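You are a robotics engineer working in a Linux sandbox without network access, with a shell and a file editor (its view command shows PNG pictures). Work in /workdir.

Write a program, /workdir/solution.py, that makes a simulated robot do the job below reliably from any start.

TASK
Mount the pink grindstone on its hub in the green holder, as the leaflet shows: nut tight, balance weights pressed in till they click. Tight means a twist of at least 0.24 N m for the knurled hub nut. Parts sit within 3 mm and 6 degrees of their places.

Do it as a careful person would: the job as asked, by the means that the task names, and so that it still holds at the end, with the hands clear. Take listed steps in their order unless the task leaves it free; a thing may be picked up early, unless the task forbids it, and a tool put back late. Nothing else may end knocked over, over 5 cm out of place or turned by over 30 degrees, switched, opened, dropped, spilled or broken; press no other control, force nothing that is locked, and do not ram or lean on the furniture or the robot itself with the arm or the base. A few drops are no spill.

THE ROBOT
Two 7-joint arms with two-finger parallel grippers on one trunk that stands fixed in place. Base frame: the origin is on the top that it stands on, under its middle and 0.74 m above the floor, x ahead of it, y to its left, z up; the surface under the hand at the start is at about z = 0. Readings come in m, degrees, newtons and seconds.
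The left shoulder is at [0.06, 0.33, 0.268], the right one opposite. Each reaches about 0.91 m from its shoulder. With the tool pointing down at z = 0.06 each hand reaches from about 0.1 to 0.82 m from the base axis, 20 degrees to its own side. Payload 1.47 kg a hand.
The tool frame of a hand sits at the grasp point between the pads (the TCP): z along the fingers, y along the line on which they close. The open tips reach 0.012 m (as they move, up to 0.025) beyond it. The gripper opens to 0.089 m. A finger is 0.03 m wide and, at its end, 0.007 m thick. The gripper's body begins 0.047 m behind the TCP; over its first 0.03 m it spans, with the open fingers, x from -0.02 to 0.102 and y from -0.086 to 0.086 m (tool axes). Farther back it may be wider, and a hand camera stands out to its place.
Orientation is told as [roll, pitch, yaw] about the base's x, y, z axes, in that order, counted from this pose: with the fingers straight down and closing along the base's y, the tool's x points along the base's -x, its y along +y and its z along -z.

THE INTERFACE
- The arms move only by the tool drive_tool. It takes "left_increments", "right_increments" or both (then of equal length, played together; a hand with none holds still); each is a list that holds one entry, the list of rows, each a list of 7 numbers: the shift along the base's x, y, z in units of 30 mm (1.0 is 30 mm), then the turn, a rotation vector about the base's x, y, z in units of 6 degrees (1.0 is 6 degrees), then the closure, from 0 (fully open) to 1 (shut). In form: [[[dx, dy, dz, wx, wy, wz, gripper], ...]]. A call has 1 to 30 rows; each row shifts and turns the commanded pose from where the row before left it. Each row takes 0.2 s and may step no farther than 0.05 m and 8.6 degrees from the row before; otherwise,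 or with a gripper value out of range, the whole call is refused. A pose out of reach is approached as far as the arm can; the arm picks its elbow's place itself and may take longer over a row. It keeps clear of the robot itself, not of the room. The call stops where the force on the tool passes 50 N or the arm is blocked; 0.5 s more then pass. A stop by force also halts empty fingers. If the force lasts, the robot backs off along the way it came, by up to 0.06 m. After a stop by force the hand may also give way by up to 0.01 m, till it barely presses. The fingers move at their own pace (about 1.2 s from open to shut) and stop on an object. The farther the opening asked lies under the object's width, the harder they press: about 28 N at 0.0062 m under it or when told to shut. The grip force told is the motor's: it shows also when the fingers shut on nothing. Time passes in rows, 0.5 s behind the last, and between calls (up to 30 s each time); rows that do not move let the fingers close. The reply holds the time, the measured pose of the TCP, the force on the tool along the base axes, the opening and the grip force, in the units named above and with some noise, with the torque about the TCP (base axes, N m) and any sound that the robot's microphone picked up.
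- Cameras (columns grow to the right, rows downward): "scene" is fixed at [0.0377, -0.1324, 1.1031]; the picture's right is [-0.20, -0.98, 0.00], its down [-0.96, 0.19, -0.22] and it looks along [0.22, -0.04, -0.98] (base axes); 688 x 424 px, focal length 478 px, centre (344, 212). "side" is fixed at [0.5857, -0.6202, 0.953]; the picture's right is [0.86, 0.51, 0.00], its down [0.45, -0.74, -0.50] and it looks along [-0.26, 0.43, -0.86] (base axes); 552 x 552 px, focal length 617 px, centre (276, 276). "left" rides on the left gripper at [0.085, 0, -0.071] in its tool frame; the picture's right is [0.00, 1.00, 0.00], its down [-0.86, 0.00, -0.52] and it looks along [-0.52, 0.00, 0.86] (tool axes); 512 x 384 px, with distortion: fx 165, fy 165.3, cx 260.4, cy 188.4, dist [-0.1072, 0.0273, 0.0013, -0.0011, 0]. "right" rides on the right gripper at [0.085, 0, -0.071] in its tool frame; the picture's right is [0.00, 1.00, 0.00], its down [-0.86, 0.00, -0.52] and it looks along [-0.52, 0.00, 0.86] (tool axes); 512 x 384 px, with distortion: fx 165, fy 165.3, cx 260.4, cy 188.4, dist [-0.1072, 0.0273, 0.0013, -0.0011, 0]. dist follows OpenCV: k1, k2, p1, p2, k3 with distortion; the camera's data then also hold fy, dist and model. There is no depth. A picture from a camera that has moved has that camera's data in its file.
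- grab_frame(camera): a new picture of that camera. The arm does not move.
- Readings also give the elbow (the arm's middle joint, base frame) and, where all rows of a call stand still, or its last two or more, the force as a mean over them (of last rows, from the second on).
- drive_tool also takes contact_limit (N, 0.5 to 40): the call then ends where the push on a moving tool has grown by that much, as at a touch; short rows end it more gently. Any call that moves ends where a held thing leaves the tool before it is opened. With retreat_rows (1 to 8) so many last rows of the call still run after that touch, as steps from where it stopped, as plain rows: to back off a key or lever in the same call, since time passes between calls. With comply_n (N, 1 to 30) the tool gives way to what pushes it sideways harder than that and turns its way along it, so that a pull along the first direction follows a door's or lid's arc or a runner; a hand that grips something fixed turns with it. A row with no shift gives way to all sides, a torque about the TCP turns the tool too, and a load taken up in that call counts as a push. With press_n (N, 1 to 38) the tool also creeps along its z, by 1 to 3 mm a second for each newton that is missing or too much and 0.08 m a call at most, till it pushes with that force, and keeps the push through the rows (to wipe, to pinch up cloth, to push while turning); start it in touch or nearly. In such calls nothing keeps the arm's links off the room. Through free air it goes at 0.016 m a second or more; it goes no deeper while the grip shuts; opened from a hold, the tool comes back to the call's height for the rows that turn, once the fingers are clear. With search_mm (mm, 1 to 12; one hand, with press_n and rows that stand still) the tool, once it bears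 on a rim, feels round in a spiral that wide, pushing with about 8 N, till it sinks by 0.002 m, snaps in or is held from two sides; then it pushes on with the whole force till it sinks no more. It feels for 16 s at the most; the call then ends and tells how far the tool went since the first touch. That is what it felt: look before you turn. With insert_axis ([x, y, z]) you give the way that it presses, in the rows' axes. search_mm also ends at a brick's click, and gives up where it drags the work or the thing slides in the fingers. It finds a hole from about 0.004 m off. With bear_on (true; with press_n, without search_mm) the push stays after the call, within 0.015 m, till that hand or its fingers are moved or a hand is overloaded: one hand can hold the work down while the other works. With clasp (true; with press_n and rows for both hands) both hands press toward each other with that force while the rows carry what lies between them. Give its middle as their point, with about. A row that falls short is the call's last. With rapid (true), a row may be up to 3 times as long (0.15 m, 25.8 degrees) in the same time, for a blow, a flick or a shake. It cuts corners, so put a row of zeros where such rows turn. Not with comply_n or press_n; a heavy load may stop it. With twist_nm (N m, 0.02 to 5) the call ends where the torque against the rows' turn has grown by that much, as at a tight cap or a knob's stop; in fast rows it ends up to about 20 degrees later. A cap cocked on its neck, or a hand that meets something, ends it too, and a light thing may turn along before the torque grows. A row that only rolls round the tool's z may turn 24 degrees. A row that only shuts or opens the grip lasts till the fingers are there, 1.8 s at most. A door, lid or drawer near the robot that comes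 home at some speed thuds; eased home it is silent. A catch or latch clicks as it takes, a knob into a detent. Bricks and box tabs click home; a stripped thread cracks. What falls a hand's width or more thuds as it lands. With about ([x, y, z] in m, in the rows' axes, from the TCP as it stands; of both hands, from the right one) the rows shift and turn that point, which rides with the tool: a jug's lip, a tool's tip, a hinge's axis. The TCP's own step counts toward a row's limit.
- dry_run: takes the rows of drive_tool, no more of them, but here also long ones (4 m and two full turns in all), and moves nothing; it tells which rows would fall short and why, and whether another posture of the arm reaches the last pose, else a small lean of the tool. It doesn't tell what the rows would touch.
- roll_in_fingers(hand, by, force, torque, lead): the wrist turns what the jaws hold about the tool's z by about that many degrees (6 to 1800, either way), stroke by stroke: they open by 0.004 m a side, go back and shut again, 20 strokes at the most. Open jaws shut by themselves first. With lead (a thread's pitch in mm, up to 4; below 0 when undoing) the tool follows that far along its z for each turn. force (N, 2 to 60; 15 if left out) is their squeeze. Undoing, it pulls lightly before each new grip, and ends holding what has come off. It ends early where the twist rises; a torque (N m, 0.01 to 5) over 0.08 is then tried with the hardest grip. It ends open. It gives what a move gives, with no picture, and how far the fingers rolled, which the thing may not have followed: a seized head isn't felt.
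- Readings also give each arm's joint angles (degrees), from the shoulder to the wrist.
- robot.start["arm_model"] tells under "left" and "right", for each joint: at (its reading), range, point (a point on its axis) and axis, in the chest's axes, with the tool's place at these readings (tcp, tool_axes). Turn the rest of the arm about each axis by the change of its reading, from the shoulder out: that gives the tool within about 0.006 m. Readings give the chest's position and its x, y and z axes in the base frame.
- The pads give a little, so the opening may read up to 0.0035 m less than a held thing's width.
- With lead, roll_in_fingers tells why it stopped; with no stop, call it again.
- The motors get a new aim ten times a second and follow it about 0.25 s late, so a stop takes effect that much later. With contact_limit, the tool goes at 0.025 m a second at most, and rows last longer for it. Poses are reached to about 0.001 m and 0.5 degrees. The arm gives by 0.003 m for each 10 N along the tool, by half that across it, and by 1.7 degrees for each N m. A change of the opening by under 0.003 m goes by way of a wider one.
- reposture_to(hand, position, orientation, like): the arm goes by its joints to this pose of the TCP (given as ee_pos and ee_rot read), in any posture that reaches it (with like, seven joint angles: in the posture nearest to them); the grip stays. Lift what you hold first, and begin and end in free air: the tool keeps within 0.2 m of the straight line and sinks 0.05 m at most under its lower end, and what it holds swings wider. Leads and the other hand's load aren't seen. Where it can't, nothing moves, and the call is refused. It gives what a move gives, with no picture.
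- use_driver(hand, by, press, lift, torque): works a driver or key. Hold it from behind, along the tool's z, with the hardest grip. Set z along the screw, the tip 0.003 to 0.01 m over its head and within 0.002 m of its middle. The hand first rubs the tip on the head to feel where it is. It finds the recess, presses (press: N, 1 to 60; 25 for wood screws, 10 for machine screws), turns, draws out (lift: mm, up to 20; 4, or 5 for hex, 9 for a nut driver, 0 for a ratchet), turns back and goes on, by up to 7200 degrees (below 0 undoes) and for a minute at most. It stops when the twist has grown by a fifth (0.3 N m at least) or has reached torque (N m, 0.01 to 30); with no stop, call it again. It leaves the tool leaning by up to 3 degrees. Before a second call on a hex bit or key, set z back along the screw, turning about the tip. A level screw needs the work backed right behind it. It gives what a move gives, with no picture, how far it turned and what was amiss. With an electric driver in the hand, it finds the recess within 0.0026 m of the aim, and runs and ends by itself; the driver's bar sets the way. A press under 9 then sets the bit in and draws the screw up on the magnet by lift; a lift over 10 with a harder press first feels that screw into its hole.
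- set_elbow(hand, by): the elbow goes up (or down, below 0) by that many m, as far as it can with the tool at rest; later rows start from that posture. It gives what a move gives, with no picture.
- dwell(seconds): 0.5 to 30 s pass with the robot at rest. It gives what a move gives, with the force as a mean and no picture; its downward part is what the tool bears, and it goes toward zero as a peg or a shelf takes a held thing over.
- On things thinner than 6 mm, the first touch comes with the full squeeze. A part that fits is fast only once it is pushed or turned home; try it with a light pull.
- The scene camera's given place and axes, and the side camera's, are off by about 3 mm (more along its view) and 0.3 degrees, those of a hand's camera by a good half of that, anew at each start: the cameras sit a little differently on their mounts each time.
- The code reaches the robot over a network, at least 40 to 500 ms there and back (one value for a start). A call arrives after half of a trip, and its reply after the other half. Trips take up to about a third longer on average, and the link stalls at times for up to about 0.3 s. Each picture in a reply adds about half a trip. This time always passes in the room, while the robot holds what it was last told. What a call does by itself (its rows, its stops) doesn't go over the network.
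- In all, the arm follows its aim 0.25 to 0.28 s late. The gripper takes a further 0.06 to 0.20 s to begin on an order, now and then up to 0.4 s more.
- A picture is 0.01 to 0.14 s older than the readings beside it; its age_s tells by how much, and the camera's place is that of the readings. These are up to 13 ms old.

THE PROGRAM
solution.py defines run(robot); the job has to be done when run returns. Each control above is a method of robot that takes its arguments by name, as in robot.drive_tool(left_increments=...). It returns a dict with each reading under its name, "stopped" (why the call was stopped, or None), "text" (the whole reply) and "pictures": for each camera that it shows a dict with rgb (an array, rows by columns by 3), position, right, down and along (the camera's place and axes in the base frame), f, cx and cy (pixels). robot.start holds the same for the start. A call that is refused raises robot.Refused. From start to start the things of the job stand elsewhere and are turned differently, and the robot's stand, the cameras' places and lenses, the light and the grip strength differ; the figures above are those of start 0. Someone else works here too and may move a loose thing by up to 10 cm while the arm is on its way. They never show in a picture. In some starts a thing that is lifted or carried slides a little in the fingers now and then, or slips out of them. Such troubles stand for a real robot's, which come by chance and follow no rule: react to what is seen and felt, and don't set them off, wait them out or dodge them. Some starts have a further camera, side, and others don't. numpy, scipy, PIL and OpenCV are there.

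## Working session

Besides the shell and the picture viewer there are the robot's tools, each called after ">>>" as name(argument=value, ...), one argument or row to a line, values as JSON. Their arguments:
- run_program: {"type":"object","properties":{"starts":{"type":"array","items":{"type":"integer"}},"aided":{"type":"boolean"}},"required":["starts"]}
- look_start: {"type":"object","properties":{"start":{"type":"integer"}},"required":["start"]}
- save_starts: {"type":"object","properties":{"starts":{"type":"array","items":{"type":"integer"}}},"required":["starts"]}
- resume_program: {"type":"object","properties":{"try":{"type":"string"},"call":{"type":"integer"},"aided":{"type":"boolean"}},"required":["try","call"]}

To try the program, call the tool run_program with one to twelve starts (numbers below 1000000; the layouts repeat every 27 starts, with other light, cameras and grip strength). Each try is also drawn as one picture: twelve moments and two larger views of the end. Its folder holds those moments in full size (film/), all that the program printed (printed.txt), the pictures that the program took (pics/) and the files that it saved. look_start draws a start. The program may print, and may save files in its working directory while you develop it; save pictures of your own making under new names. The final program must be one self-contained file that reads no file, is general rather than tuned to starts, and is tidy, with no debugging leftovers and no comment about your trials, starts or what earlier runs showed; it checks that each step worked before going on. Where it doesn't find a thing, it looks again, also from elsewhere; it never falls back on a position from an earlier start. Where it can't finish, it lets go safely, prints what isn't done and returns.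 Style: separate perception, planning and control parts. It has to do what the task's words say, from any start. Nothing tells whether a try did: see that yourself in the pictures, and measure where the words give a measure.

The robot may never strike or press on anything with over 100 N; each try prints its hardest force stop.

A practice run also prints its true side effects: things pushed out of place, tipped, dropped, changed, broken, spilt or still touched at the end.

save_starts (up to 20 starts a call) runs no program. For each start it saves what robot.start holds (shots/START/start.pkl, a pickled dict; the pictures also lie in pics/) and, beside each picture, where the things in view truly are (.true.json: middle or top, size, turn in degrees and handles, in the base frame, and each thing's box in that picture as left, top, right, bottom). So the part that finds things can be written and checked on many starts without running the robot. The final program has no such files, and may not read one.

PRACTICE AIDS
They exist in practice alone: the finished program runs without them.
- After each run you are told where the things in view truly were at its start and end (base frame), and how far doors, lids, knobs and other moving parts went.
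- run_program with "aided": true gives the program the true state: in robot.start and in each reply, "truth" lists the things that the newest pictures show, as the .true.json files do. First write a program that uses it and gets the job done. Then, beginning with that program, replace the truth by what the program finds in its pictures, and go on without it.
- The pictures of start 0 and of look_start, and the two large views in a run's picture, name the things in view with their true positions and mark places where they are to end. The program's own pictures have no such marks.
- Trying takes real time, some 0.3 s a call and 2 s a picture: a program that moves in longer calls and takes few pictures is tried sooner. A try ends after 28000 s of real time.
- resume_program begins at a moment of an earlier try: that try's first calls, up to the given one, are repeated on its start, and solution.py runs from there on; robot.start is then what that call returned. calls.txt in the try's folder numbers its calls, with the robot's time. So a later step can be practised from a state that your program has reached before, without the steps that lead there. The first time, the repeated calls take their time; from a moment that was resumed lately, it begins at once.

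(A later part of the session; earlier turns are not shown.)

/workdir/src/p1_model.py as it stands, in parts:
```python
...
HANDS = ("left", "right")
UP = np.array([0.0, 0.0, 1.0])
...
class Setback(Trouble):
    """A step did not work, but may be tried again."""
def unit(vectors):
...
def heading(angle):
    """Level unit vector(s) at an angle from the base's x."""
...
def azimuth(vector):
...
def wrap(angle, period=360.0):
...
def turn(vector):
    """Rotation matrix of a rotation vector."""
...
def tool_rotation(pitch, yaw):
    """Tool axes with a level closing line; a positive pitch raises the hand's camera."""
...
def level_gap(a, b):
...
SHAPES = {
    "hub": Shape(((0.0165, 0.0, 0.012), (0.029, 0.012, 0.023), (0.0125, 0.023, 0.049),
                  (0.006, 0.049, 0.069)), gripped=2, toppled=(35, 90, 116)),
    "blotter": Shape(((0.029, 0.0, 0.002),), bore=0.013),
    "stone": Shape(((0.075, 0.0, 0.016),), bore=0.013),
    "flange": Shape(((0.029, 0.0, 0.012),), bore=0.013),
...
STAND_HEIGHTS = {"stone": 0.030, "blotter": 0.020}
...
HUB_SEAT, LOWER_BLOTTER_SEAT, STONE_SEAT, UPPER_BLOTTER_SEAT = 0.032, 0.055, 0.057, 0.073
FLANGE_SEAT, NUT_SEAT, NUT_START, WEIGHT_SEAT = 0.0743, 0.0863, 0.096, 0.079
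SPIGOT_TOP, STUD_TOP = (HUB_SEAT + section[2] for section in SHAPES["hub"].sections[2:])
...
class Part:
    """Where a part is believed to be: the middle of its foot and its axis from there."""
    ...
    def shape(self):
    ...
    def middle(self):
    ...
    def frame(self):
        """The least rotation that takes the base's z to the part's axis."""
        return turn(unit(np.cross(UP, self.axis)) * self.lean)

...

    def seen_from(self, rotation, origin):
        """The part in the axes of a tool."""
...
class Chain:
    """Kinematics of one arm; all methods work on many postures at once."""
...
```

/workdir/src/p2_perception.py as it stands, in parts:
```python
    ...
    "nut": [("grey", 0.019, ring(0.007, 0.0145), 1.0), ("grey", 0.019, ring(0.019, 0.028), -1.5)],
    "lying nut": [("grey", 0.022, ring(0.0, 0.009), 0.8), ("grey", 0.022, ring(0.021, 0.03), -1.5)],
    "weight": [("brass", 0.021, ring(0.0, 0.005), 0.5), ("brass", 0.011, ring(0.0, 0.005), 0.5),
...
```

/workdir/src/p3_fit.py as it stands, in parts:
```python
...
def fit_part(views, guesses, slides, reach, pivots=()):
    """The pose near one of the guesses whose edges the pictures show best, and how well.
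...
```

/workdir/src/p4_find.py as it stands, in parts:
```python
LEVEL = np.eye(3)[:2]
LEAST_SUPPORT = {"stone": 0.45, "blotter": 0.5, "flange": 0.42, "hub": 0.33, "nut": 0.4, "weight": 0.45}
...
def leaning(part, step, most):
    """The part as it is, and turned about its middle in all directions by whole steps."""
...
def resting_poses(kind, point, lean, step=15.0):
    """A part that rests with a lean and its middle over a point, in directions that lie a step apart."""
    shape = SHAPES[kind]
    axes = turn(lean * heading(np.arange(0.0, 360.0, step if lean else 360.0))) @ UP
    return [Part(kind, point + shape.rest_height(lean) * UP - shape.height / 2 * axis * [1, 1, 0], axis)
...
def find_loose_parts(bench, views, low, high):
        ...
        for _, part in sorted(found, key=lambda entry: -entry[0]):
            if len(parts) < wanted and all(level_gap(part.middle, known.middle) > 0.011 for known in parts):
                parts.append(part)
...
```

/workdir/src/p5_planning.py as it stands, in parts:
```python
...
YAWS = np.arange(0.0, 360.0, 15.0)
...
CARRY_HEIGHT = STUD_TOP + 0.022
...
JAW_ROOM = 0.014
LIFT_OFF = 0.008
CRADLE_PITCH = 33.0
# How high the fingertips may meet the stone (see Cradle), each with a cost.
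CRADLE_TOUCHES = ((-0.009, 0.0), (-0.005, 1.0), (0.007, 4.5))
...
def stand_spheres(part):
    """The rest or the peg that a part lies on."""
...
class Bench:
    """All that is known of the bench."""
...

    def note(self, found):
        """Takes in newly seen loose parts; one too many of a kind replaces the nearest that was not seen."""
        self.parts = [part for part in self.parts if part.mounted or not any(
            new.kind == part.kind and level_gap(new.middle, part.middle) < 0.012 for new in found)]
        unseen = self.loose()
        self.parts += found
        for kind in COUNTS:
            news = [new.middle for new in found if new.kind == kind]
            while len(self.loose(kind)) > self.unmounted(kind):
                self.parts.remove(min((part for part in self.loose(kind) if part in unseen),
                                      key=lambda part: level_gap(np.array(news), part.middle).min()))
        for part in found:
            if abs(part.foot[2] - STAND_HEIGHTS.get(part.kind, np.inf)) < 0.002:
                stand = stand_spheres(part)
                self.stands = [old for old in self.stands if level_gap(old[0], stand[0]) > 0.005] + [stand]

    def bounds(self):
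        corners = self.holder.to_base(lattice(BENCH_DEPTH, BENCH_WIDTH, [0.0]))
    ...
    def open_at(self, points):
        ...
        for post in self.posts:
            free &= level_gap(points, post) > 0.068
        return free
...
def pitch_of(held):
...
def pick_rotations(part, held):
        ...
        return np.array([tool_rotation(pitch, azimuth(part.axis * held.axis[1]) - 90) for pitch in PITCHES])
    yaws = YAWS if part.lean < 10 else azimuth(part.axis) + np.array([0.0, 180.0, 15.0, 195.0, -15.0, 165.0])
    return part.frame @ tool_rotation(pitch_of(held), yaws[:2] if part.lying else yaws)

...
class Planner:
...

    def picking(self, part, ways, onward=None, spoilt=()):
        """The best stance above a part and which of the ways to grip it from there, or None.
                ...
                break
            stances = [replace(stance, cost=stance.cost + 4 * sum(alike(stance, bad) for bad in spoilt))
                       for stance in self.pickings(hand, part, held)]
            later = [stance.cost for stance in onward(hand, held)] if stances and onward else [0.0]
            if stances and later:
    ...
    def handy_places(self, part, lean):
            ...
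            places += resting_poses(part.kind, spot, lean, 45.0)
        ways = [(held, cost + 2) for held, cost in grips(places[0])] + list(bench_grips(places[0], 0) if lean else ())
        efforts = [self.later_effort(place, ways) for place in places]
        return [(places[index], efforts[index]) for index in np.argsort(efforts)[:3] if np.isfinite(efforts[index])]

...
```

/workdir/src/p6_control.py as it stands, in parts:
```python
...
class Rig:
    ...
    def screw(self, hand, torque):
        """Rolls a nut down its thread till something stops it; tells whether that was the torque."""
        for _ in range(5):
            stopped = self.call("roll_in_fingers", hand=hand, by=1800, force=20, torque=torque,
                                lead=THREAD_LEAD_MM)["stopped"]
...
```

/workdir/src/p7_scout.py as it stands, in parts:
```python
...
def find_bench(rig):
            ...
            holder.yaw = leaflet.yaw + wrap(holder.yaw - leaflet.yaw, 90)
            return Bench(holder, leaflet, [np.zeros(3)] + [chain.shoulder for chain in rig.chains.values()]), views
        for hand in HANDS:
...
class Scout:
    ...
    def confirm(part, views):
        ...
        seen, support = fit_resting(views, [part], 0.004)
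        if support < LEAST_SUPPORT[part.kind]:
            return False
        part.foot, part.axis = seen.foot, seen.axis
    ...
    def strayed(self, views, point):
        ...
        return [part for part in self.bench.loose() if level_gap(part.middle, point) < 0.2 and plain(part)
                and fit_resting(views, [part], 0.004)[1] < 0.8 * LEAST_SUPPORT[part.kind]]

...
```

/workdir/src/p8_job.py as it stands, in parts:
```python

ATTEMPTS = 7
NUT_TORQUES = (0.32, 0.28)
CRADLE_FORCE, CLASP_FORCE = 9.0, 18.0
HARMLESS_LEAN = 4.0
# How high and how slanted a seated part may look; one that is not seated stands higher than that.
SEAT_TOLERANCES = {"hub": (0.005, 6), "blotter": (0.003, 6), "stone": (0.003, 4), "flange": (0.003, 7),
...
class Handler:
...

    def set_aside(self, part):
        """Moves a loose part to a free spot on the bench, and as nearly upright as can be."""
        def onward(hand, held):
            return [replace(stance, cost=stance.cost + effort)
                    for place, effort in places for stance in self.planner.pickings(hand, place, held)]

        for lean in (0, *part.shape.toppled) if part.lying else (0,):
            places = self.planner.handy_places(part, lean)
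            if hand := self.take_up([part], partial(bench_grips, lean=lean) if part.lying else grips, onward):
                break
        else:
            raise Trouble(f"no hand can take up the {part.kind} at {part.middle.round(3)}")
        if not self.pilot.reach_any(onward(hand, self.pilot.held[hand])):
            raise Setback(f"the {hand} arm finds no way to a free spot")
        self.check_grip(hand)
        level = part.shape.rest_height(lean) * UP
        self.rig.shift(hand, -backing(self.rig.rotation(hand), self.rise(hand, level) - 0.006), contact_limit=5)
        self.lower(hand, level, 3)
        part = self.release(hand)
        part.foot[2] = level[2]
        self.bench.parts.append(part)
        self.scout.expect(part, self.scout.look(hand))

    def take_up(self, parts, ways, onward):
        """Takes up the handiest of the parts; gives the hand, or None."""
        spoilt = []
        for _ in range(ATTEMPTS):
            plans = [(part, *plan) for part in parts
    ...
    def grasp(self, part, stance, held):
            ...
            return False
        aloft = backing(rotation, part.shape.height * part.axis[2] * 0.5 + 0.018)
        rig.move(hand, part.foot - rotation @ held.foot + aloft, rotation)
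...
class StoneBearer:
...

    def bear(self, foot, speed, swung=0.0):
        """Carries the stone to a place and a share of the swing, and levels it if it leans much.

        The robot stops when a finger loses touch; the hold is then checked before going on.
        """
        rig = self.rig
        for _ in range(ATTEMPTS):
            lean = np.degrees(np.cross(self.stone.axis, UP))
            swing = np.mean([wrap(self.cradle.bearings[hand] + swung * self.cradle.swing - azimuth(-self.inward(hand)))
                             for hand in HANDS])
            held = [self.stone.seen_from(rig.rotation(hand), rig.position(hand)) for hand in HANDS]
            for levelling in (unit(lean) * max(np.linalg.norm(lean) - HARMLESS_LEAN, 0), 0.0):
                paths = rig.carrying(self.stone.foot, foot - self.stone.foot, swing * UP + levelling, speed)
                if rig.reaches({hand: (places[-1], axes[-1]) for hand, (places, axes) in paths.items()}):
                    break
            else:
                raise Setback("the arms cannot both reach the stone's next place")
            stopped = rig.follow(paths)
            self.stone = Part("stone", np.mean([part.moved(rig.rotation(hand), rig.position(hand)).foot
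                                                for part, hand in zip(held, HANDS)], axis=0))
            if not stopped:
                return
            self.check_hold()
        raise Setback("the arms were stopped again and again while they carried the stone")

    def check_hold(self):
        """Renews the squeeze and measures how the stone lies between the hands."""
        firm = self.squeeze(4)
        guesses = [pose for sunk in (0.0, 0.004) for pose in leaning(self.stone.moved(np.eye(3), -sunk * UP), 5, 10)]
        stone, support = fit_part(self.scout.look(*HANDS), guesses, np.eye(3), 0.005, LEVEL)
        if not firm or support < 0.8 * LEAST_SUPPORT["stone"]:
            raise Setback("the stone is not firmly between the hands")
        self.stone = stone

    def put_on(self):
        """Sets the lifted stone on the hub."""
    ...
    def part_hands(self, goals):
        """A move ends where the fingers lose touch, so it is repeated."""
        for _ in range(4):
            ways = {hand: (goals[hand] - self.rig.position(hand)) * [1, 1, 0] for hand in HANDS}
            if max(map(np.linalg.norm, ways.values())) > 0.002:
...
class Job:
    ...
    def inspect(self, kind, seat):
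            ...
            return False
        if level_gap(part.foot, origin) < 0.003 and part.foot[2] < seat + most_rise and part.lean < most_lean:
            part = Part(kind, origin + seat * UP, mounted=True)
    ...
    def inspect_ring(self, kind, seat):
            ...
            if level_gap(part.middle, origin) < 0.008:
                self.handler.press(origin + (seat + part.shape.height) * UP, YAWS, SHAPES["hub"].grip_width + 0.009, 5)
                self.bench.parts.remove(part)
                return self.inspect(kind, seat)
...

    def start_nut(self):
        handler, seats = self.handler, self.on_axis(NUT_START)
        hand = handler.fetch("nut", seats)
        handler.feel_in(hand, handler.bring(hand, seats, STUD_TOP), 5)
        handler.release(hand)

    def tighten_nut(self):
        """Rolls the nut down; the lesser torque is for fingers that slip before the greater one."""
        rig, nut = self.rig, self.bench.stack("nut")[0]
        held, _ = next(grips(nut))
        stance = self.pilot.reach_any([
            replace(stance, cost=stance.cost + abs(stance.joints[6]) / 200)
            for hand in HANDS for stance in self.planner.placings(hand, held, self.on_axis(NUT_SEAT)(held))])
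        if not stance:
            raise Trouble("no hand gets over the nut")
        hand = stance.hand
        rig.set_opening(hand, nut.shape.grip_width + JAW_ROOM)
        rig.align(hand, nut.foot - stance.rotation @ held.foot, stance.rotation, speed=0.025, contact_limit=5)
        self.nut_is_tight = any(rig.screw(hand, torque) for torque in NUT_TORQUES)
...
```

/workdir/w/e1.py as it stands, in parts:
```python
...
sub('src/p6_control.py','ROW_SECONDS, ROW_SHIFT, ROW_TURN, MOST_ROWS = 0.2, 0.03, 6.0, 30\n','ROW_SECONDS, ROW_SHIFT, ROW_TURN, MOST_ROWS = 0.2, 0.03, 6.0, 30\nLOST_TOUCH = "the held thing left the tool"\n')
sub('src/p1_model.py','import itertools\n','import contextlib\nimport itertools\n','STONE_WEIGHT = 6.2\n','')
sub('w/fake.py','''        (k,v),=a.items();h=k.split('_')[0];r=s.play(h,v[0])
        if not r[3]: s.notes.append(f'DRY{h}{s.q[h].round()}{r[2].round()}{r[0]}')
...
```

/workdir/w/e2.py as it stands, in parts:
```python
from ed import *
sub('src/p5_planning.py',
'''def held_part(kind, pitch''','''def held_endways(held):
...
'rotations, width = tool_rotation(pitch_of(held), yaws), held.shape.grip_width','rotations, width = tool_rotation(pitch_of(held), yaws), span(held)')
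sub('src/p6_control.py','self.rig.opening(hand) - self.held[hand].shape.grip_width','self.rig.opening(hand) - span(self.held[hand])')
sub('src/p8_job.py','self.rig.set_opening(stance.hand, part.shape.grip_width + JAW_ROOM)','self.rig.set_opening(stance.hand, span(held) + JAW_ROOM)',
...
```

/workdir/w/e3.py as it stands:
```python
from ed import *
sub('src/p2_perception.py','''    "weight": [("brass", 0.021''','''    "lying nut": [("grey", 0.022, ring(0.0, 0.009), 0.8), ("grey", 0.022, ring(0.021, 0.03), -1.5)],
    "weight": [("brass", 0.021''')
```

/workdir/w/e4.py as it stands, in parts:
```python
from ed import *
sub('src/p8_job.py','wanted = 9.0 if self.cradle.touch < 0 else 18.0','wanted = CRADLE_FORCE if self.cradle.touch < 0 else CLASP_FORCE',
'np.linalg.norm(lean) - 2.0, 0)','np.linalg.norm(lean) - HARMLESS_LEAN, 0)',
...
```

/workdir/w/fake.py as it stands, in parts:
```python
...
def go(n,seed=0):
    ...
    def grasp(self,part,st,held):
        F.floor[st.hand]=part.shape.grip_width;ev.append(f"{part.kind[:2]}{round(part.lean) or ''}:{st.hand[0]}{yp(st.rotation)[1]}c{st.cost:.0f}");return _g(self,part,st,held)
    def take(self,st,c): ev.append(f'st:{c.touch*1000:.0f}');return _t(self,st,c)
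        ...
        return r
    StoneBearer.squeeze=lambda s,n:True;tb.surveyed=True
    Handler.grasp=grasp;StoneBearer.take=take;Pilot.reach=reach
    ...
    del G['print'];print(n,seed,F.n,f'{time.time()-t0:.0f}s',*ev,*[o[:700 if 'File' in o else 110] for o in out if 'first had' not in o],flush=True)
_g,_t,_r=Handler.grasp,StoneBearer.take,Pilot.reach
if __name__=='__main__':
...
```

```bash
cd /workdir/w; cat > e5.py <<'EOF'
from ed import *
J='src/p8_job.py'
sub(J,'CRADLE_FORCE, CLASP_FORCE = 9.0, 18.0\nHARMLESS_LEAN = 4.0\n','# The hands\' push on the stone; one that lies on the fingers would ride up them if it were pushed harder.\nCRADLE_FORCE, CLASP_FORCE = 5.0, 18.0\n',
'ATTEMPTS = 7','ATTEMPTS = 9')
between(J,'    def bear(self','    def put_on','''    def bear(self, foot, speed, swung=0.0):
        """Carries the stone to a place and a share of the swing.

        The robot stops when a finger loses touch; the hold is then checked before going on.
        """
        rig = self.rig
        for _ in range(ATTEMPTS):
            swing = np.mean([wrap(self.cradle.bearings[hand] + swung * self.cradle.swing - azimuth(-self.inward(hand)))
                             for hand in HANDS])
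            held = [self.stone.seen_from(rig.rotation(hand), rig.position(hand)) for hand in HANDS]
            paths = rig.carrying(self.stone.foot, foot - self.stone.foot, swing * UP, speed)
            if not rig.reaches({hand: (places[-1], axes[-1]) for hand, (places, axes) in paths.items()}):
                raise Setback("the arms cannot both reach the stone's next place")
            stopped = rig.follow(paths)
            self.stone = Part("stone", np.mean([part.moved(rig.rotation(hand), rig.position(hand)).foot
                                                for part, hand in zip(held, HANDS)], axis=0))
            if not stopped:
                return
            self.check_hold()
        raise Setback("the arms were stopped again and again while they carried the stone")

    def check_hold(self):
        """Renews the squeeze and measures how the stone lies between the hands."""
        felt = self.squeeze(3)
        guesses = [pose for sunk in (0.0, 0.004) for pose in leaning(self.stone.moved(np.eye(3), -sunk * UP), 5, 10)]
        stone, support = fit_part(self.scout.look(*HANDS), guesses, np.eye(3), 0.005, LEVEL)
        if support > 0.8 * LEAST_SUPPORT["stone"] and stone.foot[2] > self.stone.foot[2] - 0.008:
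            self.stone = stone
        elif not felt:
            raise Setback("the stone is neither seen nor felt between the hands")

''')
between(J,'    def set_aside(self','    def take_up','''    def set_aside(self, part):
        """Moves a loose part to a free spot on the bench, and as nearly upright as can be."""
        for lean in (0, *part.shape.toppled) if part.lying else (0,):
            places = self.planner.handy_places(part, lean)
            ways = partial(bench_grips, lean=lean) if part.lying else grips
            if hand := self.take_up([part], ways, partial(self.planner.settings, places)):
                if not self.set_down(hand, places):
                    raise Setback(f"the {hand} arm finds no way to a free spot")
                return
        self.scout.lose(part)
        raise Setback(f"no hand can take up the {part.kind} at {part.middle.round(3)}")

    def set_down(self, hand, places):
        """Sets the held part down at one of the places on the bench; tells whether the hand got to any."""
        if not self.pilot.reach_any(self.planner.settings(places, hand, self.pilot.held[hand])):
            return False
        self.check_grip(hand)
        level = places[0][0].foot * UP
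        self.rig.shift(hand, -backing(self.rig.rotation(hand), self.rise(hand, level) - 0.006), contact_limit=5)
        self.lower(hand, level, 3)
        part = self.release(hand)
        part.foot[2] = level[2]
        self.bench.parts.append(part)
        self.scout.expect(part, self.scout.look(hand))
        return True

''')
between(J,'    def start_nut','    def tighten_nut','''    def start_nut(self):
        """Only the nut's foot takes the thread. A nut that slides over it is laid aside to be taken the other way up."""
        handler, seats = self.handler, self.on_axis(NUT_START)
        hand = handler.fetch("nut", seats)
        seat = handler.bring(hand, seats, STUD_TOP)
        handler.feel_in(hand, seat, 5)
        if handler.rise(hand, seat) < -0.002:
            handler.lower(hand, seat - 0.004 * UP, 5)
        if handler.rise(hand, seat) < -0.0055:
            self.rig.shift(hand, (CARRY_HEIGHT - handler.in_hand(hand).foot[2]) * UP, speed=0.02)
            self.pilot.held[hand] = self.pilot.held[hand].flipped()
            for lean in (90, 180):
                if handler.set_down(hand, self.planner.handy_places(handler.in_hand(hand), lean)):
                    break
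            raise Setback("the nut slid over the thread")
        handler.release(hand)

''')
sub(J,'''                self.handler.press(origin + (seat + part.shape.height) * UP, YAWS, SHAPES["hub"].grip_width + 0.009, 5)
''','''                yaws = YAWS[np.abs(wrap(YAWS + 90 - azimuth(part.axis), 180)) < (40 if part.lean > 5 else 91)]
                self.handler.press(origin + (seat + part.shape.height) * UP, yaws, SHAPES["hub"].grip_width + 0.009,
                                   5 if kind == "blotter" else 10)
''')
sub('src/p5_planning.py','''    def picking(self, part''','''    def settings(self, places, hand, held):
        """Stances from which a held part can be set down at one of the places, which each come with a cost."""
        return [replace(stance, cost=stance.cost + cost)
                for place, cost in places for stance in self.pickings(hand, place, held)]

    def picking(self, part''',
'''    yaws = YAWS if part.lean < 10 else azimuth(part.axis) + np.array([0.0, 180.0, 15.0, 195.0, -15.0, 165.0])
    return part.frame @ tool_rotation(pitch_of(held), yaws[:2] if part.lying else yaws)''',
'''    yaws = azimuth(part.axis) + np.array([0.0, 180.0] if part.lying else [0.0, 180.0, 15.0, 195.0, -15.0, 165.0])
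    return part.frame @ tool_rotation(pitch_of(held), yaws if 10 < part.lean < 170 else YAWS)''',
'''            free &= level_gap(points, post) > 0.068''','''            free &= level_gap(points, post) > 0.078''')
between('src/p5_planning.py','    def note(self','        for part in found:\n            if abs','''    def note(self, found):
        """Takes in newly seen loose parts; one too many of a kind counts only if it can be a known one, moved."""
        def gap(first, second):
            return level_gap(first.middle, second.middle) if first.kind == second.kind else np.inf

        unseen = [part for part in self.loose() if all(gap(part, new) > 0.012 for new in found)]
        found = sorted(found, key=lambda new: min((gap(part, new) for part in self.loose()), default=1.0) > 0.012)
        self.parts = self.stack() + unseen
        for new in found:
            if len(self.loose(new.kind)) >= self.unmounted(new.kind):
                moved = min(unseen, key=partial(gap, new), default=None)
                if moved is None or gap(moved, new) > MOST_MOVED:
                    continue
                unseen.remove(moved)
                self.parts.remove(moved)
            self.parts.append(new)
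''')
sub('src/p5_planning.py','''        for part in found:
            if abs(part.foot[2] - STAND_HEIGHTS.get(part.kind, np.inf)) < 0.002:
                stand = stand_spheres(part)''','''            if abs(new.foot[2] - STAND_HEIGHTS.get(new.kind, np.inf)) < 0.002:
                stand = stand_spheres(new)''','LIFT_OFF = 0.008\n','LIFT_OFF = 0.008\nMOST_MOVED = 0.14\n')
sub('src/p1_model.py','return turn(unit(np.cross(UP, self.axis)) * self.lean)','return turn(heading(azimuth(self.axis) + 90) * self.lean)',
'''    def seen_from(''','''    def flipped(self):
        """The part with its two ends swapped."""
        return replace(self, foot=self.foot + self.shape.height * self.axis, axis=-self.axis)

    def seen_from(''')
sub('src/p4_find.py','step if lean else 360.0','step if lean % 180 else 360.0',
'if len(parts) < wanted and all(level_gap(part.middle, known.middle) > 0.011 for known in parts):',
'''apart = all(level_gap(part.middle, known.middle) > 0.011 for known in parts)
            if len(parts) < wanted and apart and bench.open_at(part.middle):''')
sub('src/p2_perception.py','("grey", 0.022, ring(0.021, 0.03), -1.5)','("grey", 0.022, ring(0.021, 0.03), -0.9)')
sub(J,'part.shape.height * part.axis[2] * 0.5','part.shape.height * abs(part.axis[2]) * 0.5')
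sub('src/p7_scout.py','''            return Bench(holder, leaflet, [np.zeros(3)] + [chain.shoulder for chain in rig.chains.values()]), views''',
'''            feet = [chain.shoulder - [plugs, 0, 0] for chain in rig.chains.values() for plugs in (0.0, 0.05)]
            return Bench(holder, leaflet, [np.zeros(3)] + feet), views''',
'''        if support < LEAST_SUPPORT[part.kind]:
            return False''','''        if support < 0.75 * LEAST_SUPPORT[part.kind]:
            return False''','[1] < 0.8 * LEAST_SUPPORT[part.kind]]','[1] < 0.6 * LEAST_SUPPORT[part.kind]]')
sub('src/p6_control.py','for _ in range(5):\n            stopped = self.call("roll','for _ in range(4):\n            stopped = self.call("roll')
EOF
python3 e5.py; cd ..; w/build.sh; grep -h -A3 " roll_ " runs/021_start54/log.txt | grep "roll\|>" | sed 's/  */ /g' | cut -c1-260; grep -h -A2 " roll_ " runs/021_start57/log.txt | head -6 | sed 's/  */ /g' | cut -c1-260
```

```text
2323 solution.py
 675.2 roll_ r by=1800 force=20 torque=0.32 lead=1.75 [ 329.5 -174.5 120.3] [-0.4, -0.5, 9.6] F [-0.2, -0.1, -0.2] Mz -0.02 w 0.0446 0.1 
 > fingers rolled: 1100.0
 > strokes: 7
 736.9 roll_ r by=1800 force=20 torque=0.32 lead=1.75 [ 330.1 -174.8 115.3] [0.2, 0.2, 9.1] F [-0.5, -0.2, 0.0] Mz 0.04 w 0.0446 0.0 
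 > fingers rolled: 900.0
 > strokes: 6
 762.0 roll_ r by=1800 force=20 torque=0.32 lead=1.75 [ 330.3 -174.4 114.2] [0.0, 0.0, 68.3] F [0.5, 0.9, 0.5] Mz -0.01 w 0.0446 0.0 STOP the twist at the wrist rose to the torque asked for
 > fingers rolled: 134.0
 > strokes: 3
 847.1 roll_ r by=1800 force=20 torque=0.32 lead=1.75 [329.8 -76.6 125.2] [0.3, 0.0, 64.6] F [0.8, 0.3, 0.0] Mz -0.05 w 0.0453 0.1 
 > fingers rolled: 1060.0
 > strokes: 7
 909.1 roll_ r by=1800 force=20 torque=0.32 lead=1.75 [330.1 -75.4 126.4] [0.4, 0.2, 23.8] F [0.2, 0.4, 0.5] Mz -0.06 w 0.0442 0.0 
 > fingers rolled: 940.0
 > strokes: 6
```

```bash
cd /workdir/w; cat > e6.py <<'EOF'
from ed import *
sub('src/p6_control.py','for _ in range(4):\n            stopped = self.call("roll','for _ in range(5):\n            stopped = self.call("roll')
sub('src/p8_job.py','''        if level_gap(part.foot, origin) < 0.003 and part.foot[2] < seat + most_rise and part.lean < most_lean:''',
'''        if level_gap(part.foot, origin) < 0.003 and -0.006 < part.foot[2] - seat < most_rise and part.lean < most_lean:''')
sub('w/fake.py','''    StoneBearer.squeeze=''','''    def rise(self,hand,seat):
        r=_ri(self,hand,seat)
        return r if self.pilot.held[hand].kind!='nut' or (seed and not any('slid over' in o for o in out)) else max(r,0)
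    Handler.rise=rise
    StoneBearer.squeeze=''','_g,_t,_r=Handler.grasp,','_ri=Handler.rise\n_g,_t,_r=Handler.grasp,','F.floor[st.hand]=part.shape.grip_width','F.floor[st.hand]=span(held)')
EOF
python3 e6.py; OMP_NUM_THREADS=1 python3 fake.py 3 0 1 2 3 4 5 6 7 8 9 10 11 2>&1 | cut -c1-330
```

```text
0 3 321 39s hu:l0c0 bl:l0c1 we:r-28c6 st:-9 bl:r0c1 fl:l0c0 nu:r0c0 we:l0c0 we:r-28c2 we90:l0c2 we90:l60c4 we:l0c0 ('Setback: the nut slid over the thread.',)
2 3 282 31s hu:l0c0 bl:r0c1 we90:l0c2 st:-9 bl:r0c1 fl:r15c0 nu:r0c0 we90:l45c0 we:l0c0 we:l0c0 ('Setback: the nut slid over the thread.',)
1 3 337 72s hu90:l-30c3 hu90:r45c4 bl:r0c1 we90:r0c2 st:-9 bl:r15c2 fl:r-15c0 nu90:r0c1 nu90:l-30c5 nu:l0c0 we90:l45c1 we:l0c0 we:l0c1 ('Setback: the nut slid over the thread.',)
4 3 268 18s hu:l-15c0 bl:r0c1 st:-9 bl:l0c1 fl:r0c0 nu:l0c0 we90:l45c1 we:r0c0 we:r-15c1 ('Setback: the nut slid over the thread.',)
3 3 279 33s hu:l-15c1 bl:r0c1 we90:l0c3 st:7 bl:l0c1 fl:l0c0 nu:l15c0 we90:r45c0 we:r0c0 we:r0c0 ('Setback: the nut slid over the thread.',)
5 3 280 31s hu35:r34c0 bl:r0c1 we90:r0c3 st:-9 bl:r0c1 fl:l-15c0 nu:l0c0 we90:r45c1 we:l0c0 we:l0c0 ('Setback: the nut slid over the thread.',)
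6 3 305 39s hu35:r35c0 bl:r0c1 we90:l0c2 we90:l0c2 st:-9 bl:r0c1 fl:r0c0 nu:l15c0 we90:l45c0 we90:l55c2 we:r0c0 ('Setback: the nut slid over the thread.',)
7 3 282 23s hu90:l45c3 hu:r0c0 bl:r0c1 st:-9 bl:l0c1 fl:r0c0 nu:l15c1 we:l0c0 we:l0c0 we:l0c0 ('Setback: the nut slid over the thread.',)
8 3 285 30s hu:l0c0 bl:r0c1 st:-9 bl:r0c1 fl:r0c0 nu:l15c0 we:l0c0 we:l0c0 we90:l0c2 we90:l55c1 ('Setback: the nut slid over the thread.',)
9 3 337 51s hu:l0c0 bl:r0c1 st:-9 bl:r0c1 fl:l0c0 nu:r0c0 we90:r45c2 we90:r45c4 DRY we90:r45c8 DRY we:l0c0 we90:r45c4 DRY we90:r45c8 DRY we90:r45c12 DRY we90:r45c16 DRY we90:r45c20 DRY we90:r45c24 DRY we90:r45c28 DRY we90:r45c32 DRY we90:r45c36 DRY we90:r0c3 we90:l15c3 we90:r45c2 ('Setback: the nut slid over the thread.',)
10 3 51 37s ('Setback: no hand can take up the hub at [0.201 0.304 0.021].',) ('Stopped: no loose hub is to be seen in a pose from which it can be mounted. Not done: hub into the holder, f
11 3 283 21s hu90:r45c3 hu:l0c0 bl:l0c1 st:-9 ARMS0.010 bl:r0c1 fl:l15c0 nu:r0c0 we:l0c0 we:r0c0 we:r0c0 ('Setback: the nut slid over the thread.',)
```

```bash
cd /workdir; w/build.sh; grep -n "def start_nut" -A18 src/p8_job.py; cd w; cat > c23.py <<'EOF'
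from off import *
S=pickle.load(open('/workdir/shots/4/start.pkl','rb'));ch={h:Chain(S,h) for h in HANDS}
b=truebench(4);b.surveyed=True;o=b.holder.origin
b.parts=b.loose('weight')+[Part(k,o+h*UP,mounted=True) for k,h in (('hub',HUB_SEAT),('stone',STONE_SEAT),('flange',FLANGE_SEAT))]
P=Planner(ch,b);nut=Part('nut',o+0.123*UP)
for held,c in list(grips(nut))[:6:2]+list(grips(Part('nut',o,heading(0.))))[:2]:
    f=held.flipped();out=[]
    for lean in (90,180):
        pl=P.handy_places(nut.flipped(),lean);out.append((lean,len(pl),[len(P.settings(pl,h,f)) for h in HANDS]))
    print(round(pitch_of(held)),round(pitch_of(f)),out)
inv=resting_poses('nut',o+[0,.2,0],180)[0]
print([(round(pitch_of(h)),round(c,1)) for h,c in bench_grips(inv,90)],[(round(pitch_of(h)),round(c,1)) for h,c in bench_grips(inv,0)])
EOF
OMP_NUM_THREADS=1 python3 c23.py
```

```text
2323 solution.py
434:    def start_nut(self):
435-        """Only the nut's foot takes the thread. A nut that slides over it is laid aside to be taken the other way up."""
436-        handler, seats = self.handler, self.on_axis(NUT_START)
437-        hand = handler.fetch("nut", seats)
438-        seat = handler.bring(hand, seats, STUD_TOP)
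439-        handler.feel_in(hand, seat, 5)
440-        if handler.rise(hand, seat) < -0.002:
441-            handler.lower(hand, seat - 0.004 * UP, 5)
442-        if handler.rise(hand, seat) < -0.0055:
443-            self.rig.shift(hand, (CARRY_HEIGHT - handler.in_hand(hand).foot[2]) * UP, speed=0.02)
444-            self.pilot.held[hand] = self.pilot.held[hand].flipped()
445-            for lean in (90, 180):
446-                if handler.set_down(hand, self.planner.handy_places(handler.in_hand(hand), lean)):
447-                    break
448-            raise Setback("the nut slid over the thread")
449-        handler.release(hand)
450-
451-    def tighten_nut(self):
452-        """Rolls the nut down; the lesser torque is for fingers that slip before the greater one."""
0 -180 [(90, 3, [0, 0]), (180, 0, [0, 0])]
-15 165 [(90, 3, [0, 0]), (180, 0, [0, 0])]
-30 150 [(90, 3, [0, 0]), (180, 0, [0, 0])]
45 -135 [(90, 3, [0, 0]), (180, 0, [0, 0])]
-45 135 [(90, 3, [1, 1]), (180, 0, [0, 0])]
[(150, np.float64(0.7)), (-120, 0.4)] []
```

```bash
cd /workdir/w; cat > e7.py <<'EOF'
from ed import *
sub('src/p5_planning.py','''        ways = [(held, cost + 2) for held, cost in grips(places[0])] + list(bench_grips(places[0], 0) if lean else ())
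''','''        ways = [(held, cost + 2) for held, cost in grips(places[0])]
        ways += bench_grips(places[0], 90 if lean == 180 else 0) if lean else ()
''',
'''            stances = [replace(stance, cost=stance.cost + 4 * sum(alike(stance, bad) for bad in spoilt))
                       for stance in self.pickings(hand, part, held)]
''','''            stances = [replace(stance, cost=stance.cost + 4 * failures) for stance in self.pickings(hand, part, held)
                       if (failures := sum(alike(stance, bad) for bad in spoilt)) < 2]
''')
sub('src/p8_job.py','"""Only the nut\'s foot takes the thread. A nut that slides over it is laid aside to be taken the other way up."""',
'"""Only the nut\'s foot takes the thread; a nut that slides over it is laid aside to be turned over."""')
EOF
python3 e7.py; OMP_NUM_THREADS=1 python3 fake.py 3 0 1 2 3 4 5 6 7 8 9 11 12 2>&1 | sed "s/('Setback: the nut slid over the thread.',)/SLID/g; s/ bl:[^ ]*//g" | cut -c1-260
```

```text
0 3 225 32s hu:l0c0 we:r-28c6 st:-9 fl:l0c0 nu:r0c0 SLID ('Setback: no hand can take up the nut at [ 0.232 -0.032  0.009].',) ('Stopped: no loose nut is to be seen in a pose from which it can be mounted. Not done: nut on the stud, nut t
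2 3 324 45s hu:l0c0 we90:l0c2 st:-9 fl:r15c0 nu:r0c0 nu180:l60c4 nu90:l45c1 we90:l45c0 we:l0c0 we:l0c0 SLID
1 3 276 78s hu90:l-30c3 hu90:r45c4 we90:r0c2 st:-9 fl:r-15c0 nu90:r0c1 nu90:l-30c5 nu:l0c0 SLID ('Setback: no hand can take up the nut at [0.333 0.061 0.009].',) ('Stopped: no loose nut is to be seen in a pose from which it can be mounted. Not done: nut on the
4 3 306 29s hu:l-15c0 st:-9 fl:r0c0 nu:l0c0 nu180:l60c4 nu90:l45c1 we90:l45c1 we:r0c0 we:r-15c1 SLID
3 3 318 45s hu:l-15c1 we90:l0c3 st:7 fl:l0c0 nu:l15c0 nu180:l60c4 nu90:l45c1 we90:r45c0 we:r0c0 we:r0c0 SLID
5 3 220 44s hu35:r34c0 we90:r0c3 st:-9 fl:l-15c0 nu:l0c0 SLID ('Setback: no hand can take up the nut at [ 0.203 -0.103  0.009].',) ('Stopped: no loose nut is to be seen in a pose from which it can be mounted. Not done: nut on the stud, nut t
6 3 341 54s hu35:r35c0 we90:l0c2 we90:l0c2 st:-9 fl:r0c0 nu:l15c0 nu180:l60c3 nu90:l45c0 we90:l45c0 we90:l55c2 we:r0c0 SLID
7 3 321 37s hu90:l45c3 hu:r0c0 st:-9 fl:r0c0 nu:l15c1 nu180:l60c5 nu90:l45c1 we:l0c0 we:l0c0 we:l0c0 SLID
8 3 324 45s hu:l0c0 st:-9 fl:r0c0 nu:l15c0 nu180:l60c6 nu90:r45c0 we:l0c0 we:l0c0 we90:l0c2 we90:l55c1 SLID
9 3 207 35s hu:l0c0 st:-9 fl:l0c0 nu:r0c0 SLID ('Setback: no hand can take up the nut at [ 0.148 -0.102  0.009].',) ('Stopped: no loose nut is to be seen in a pose from which it can be mounted. Not done: nut on the stud, nut t
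11 3 224 34s hu90:r45c3 hu:l0c0 st:-9 ARMS0.010 fl:l15c0 nu:r0c0 SLID ('Setback: no hand can take up the nut at [ 0.172 -0.072  0.009].',) ('Stopped: no loose nut is to be seen in a pose from which it can be mounted. Not done: nut on the stud, nut t
12 3 203 38s hu:r-30c2 st:7 fl:l15c0 nu:l15c0 SLID ('Setback: no hand can take up the nut at [ 0.289 -0.334  0.009].',) ('Stopped: no loose nut is to be seen in a pose from which it can be mounted. Not done: nut on the stud, nut t
```

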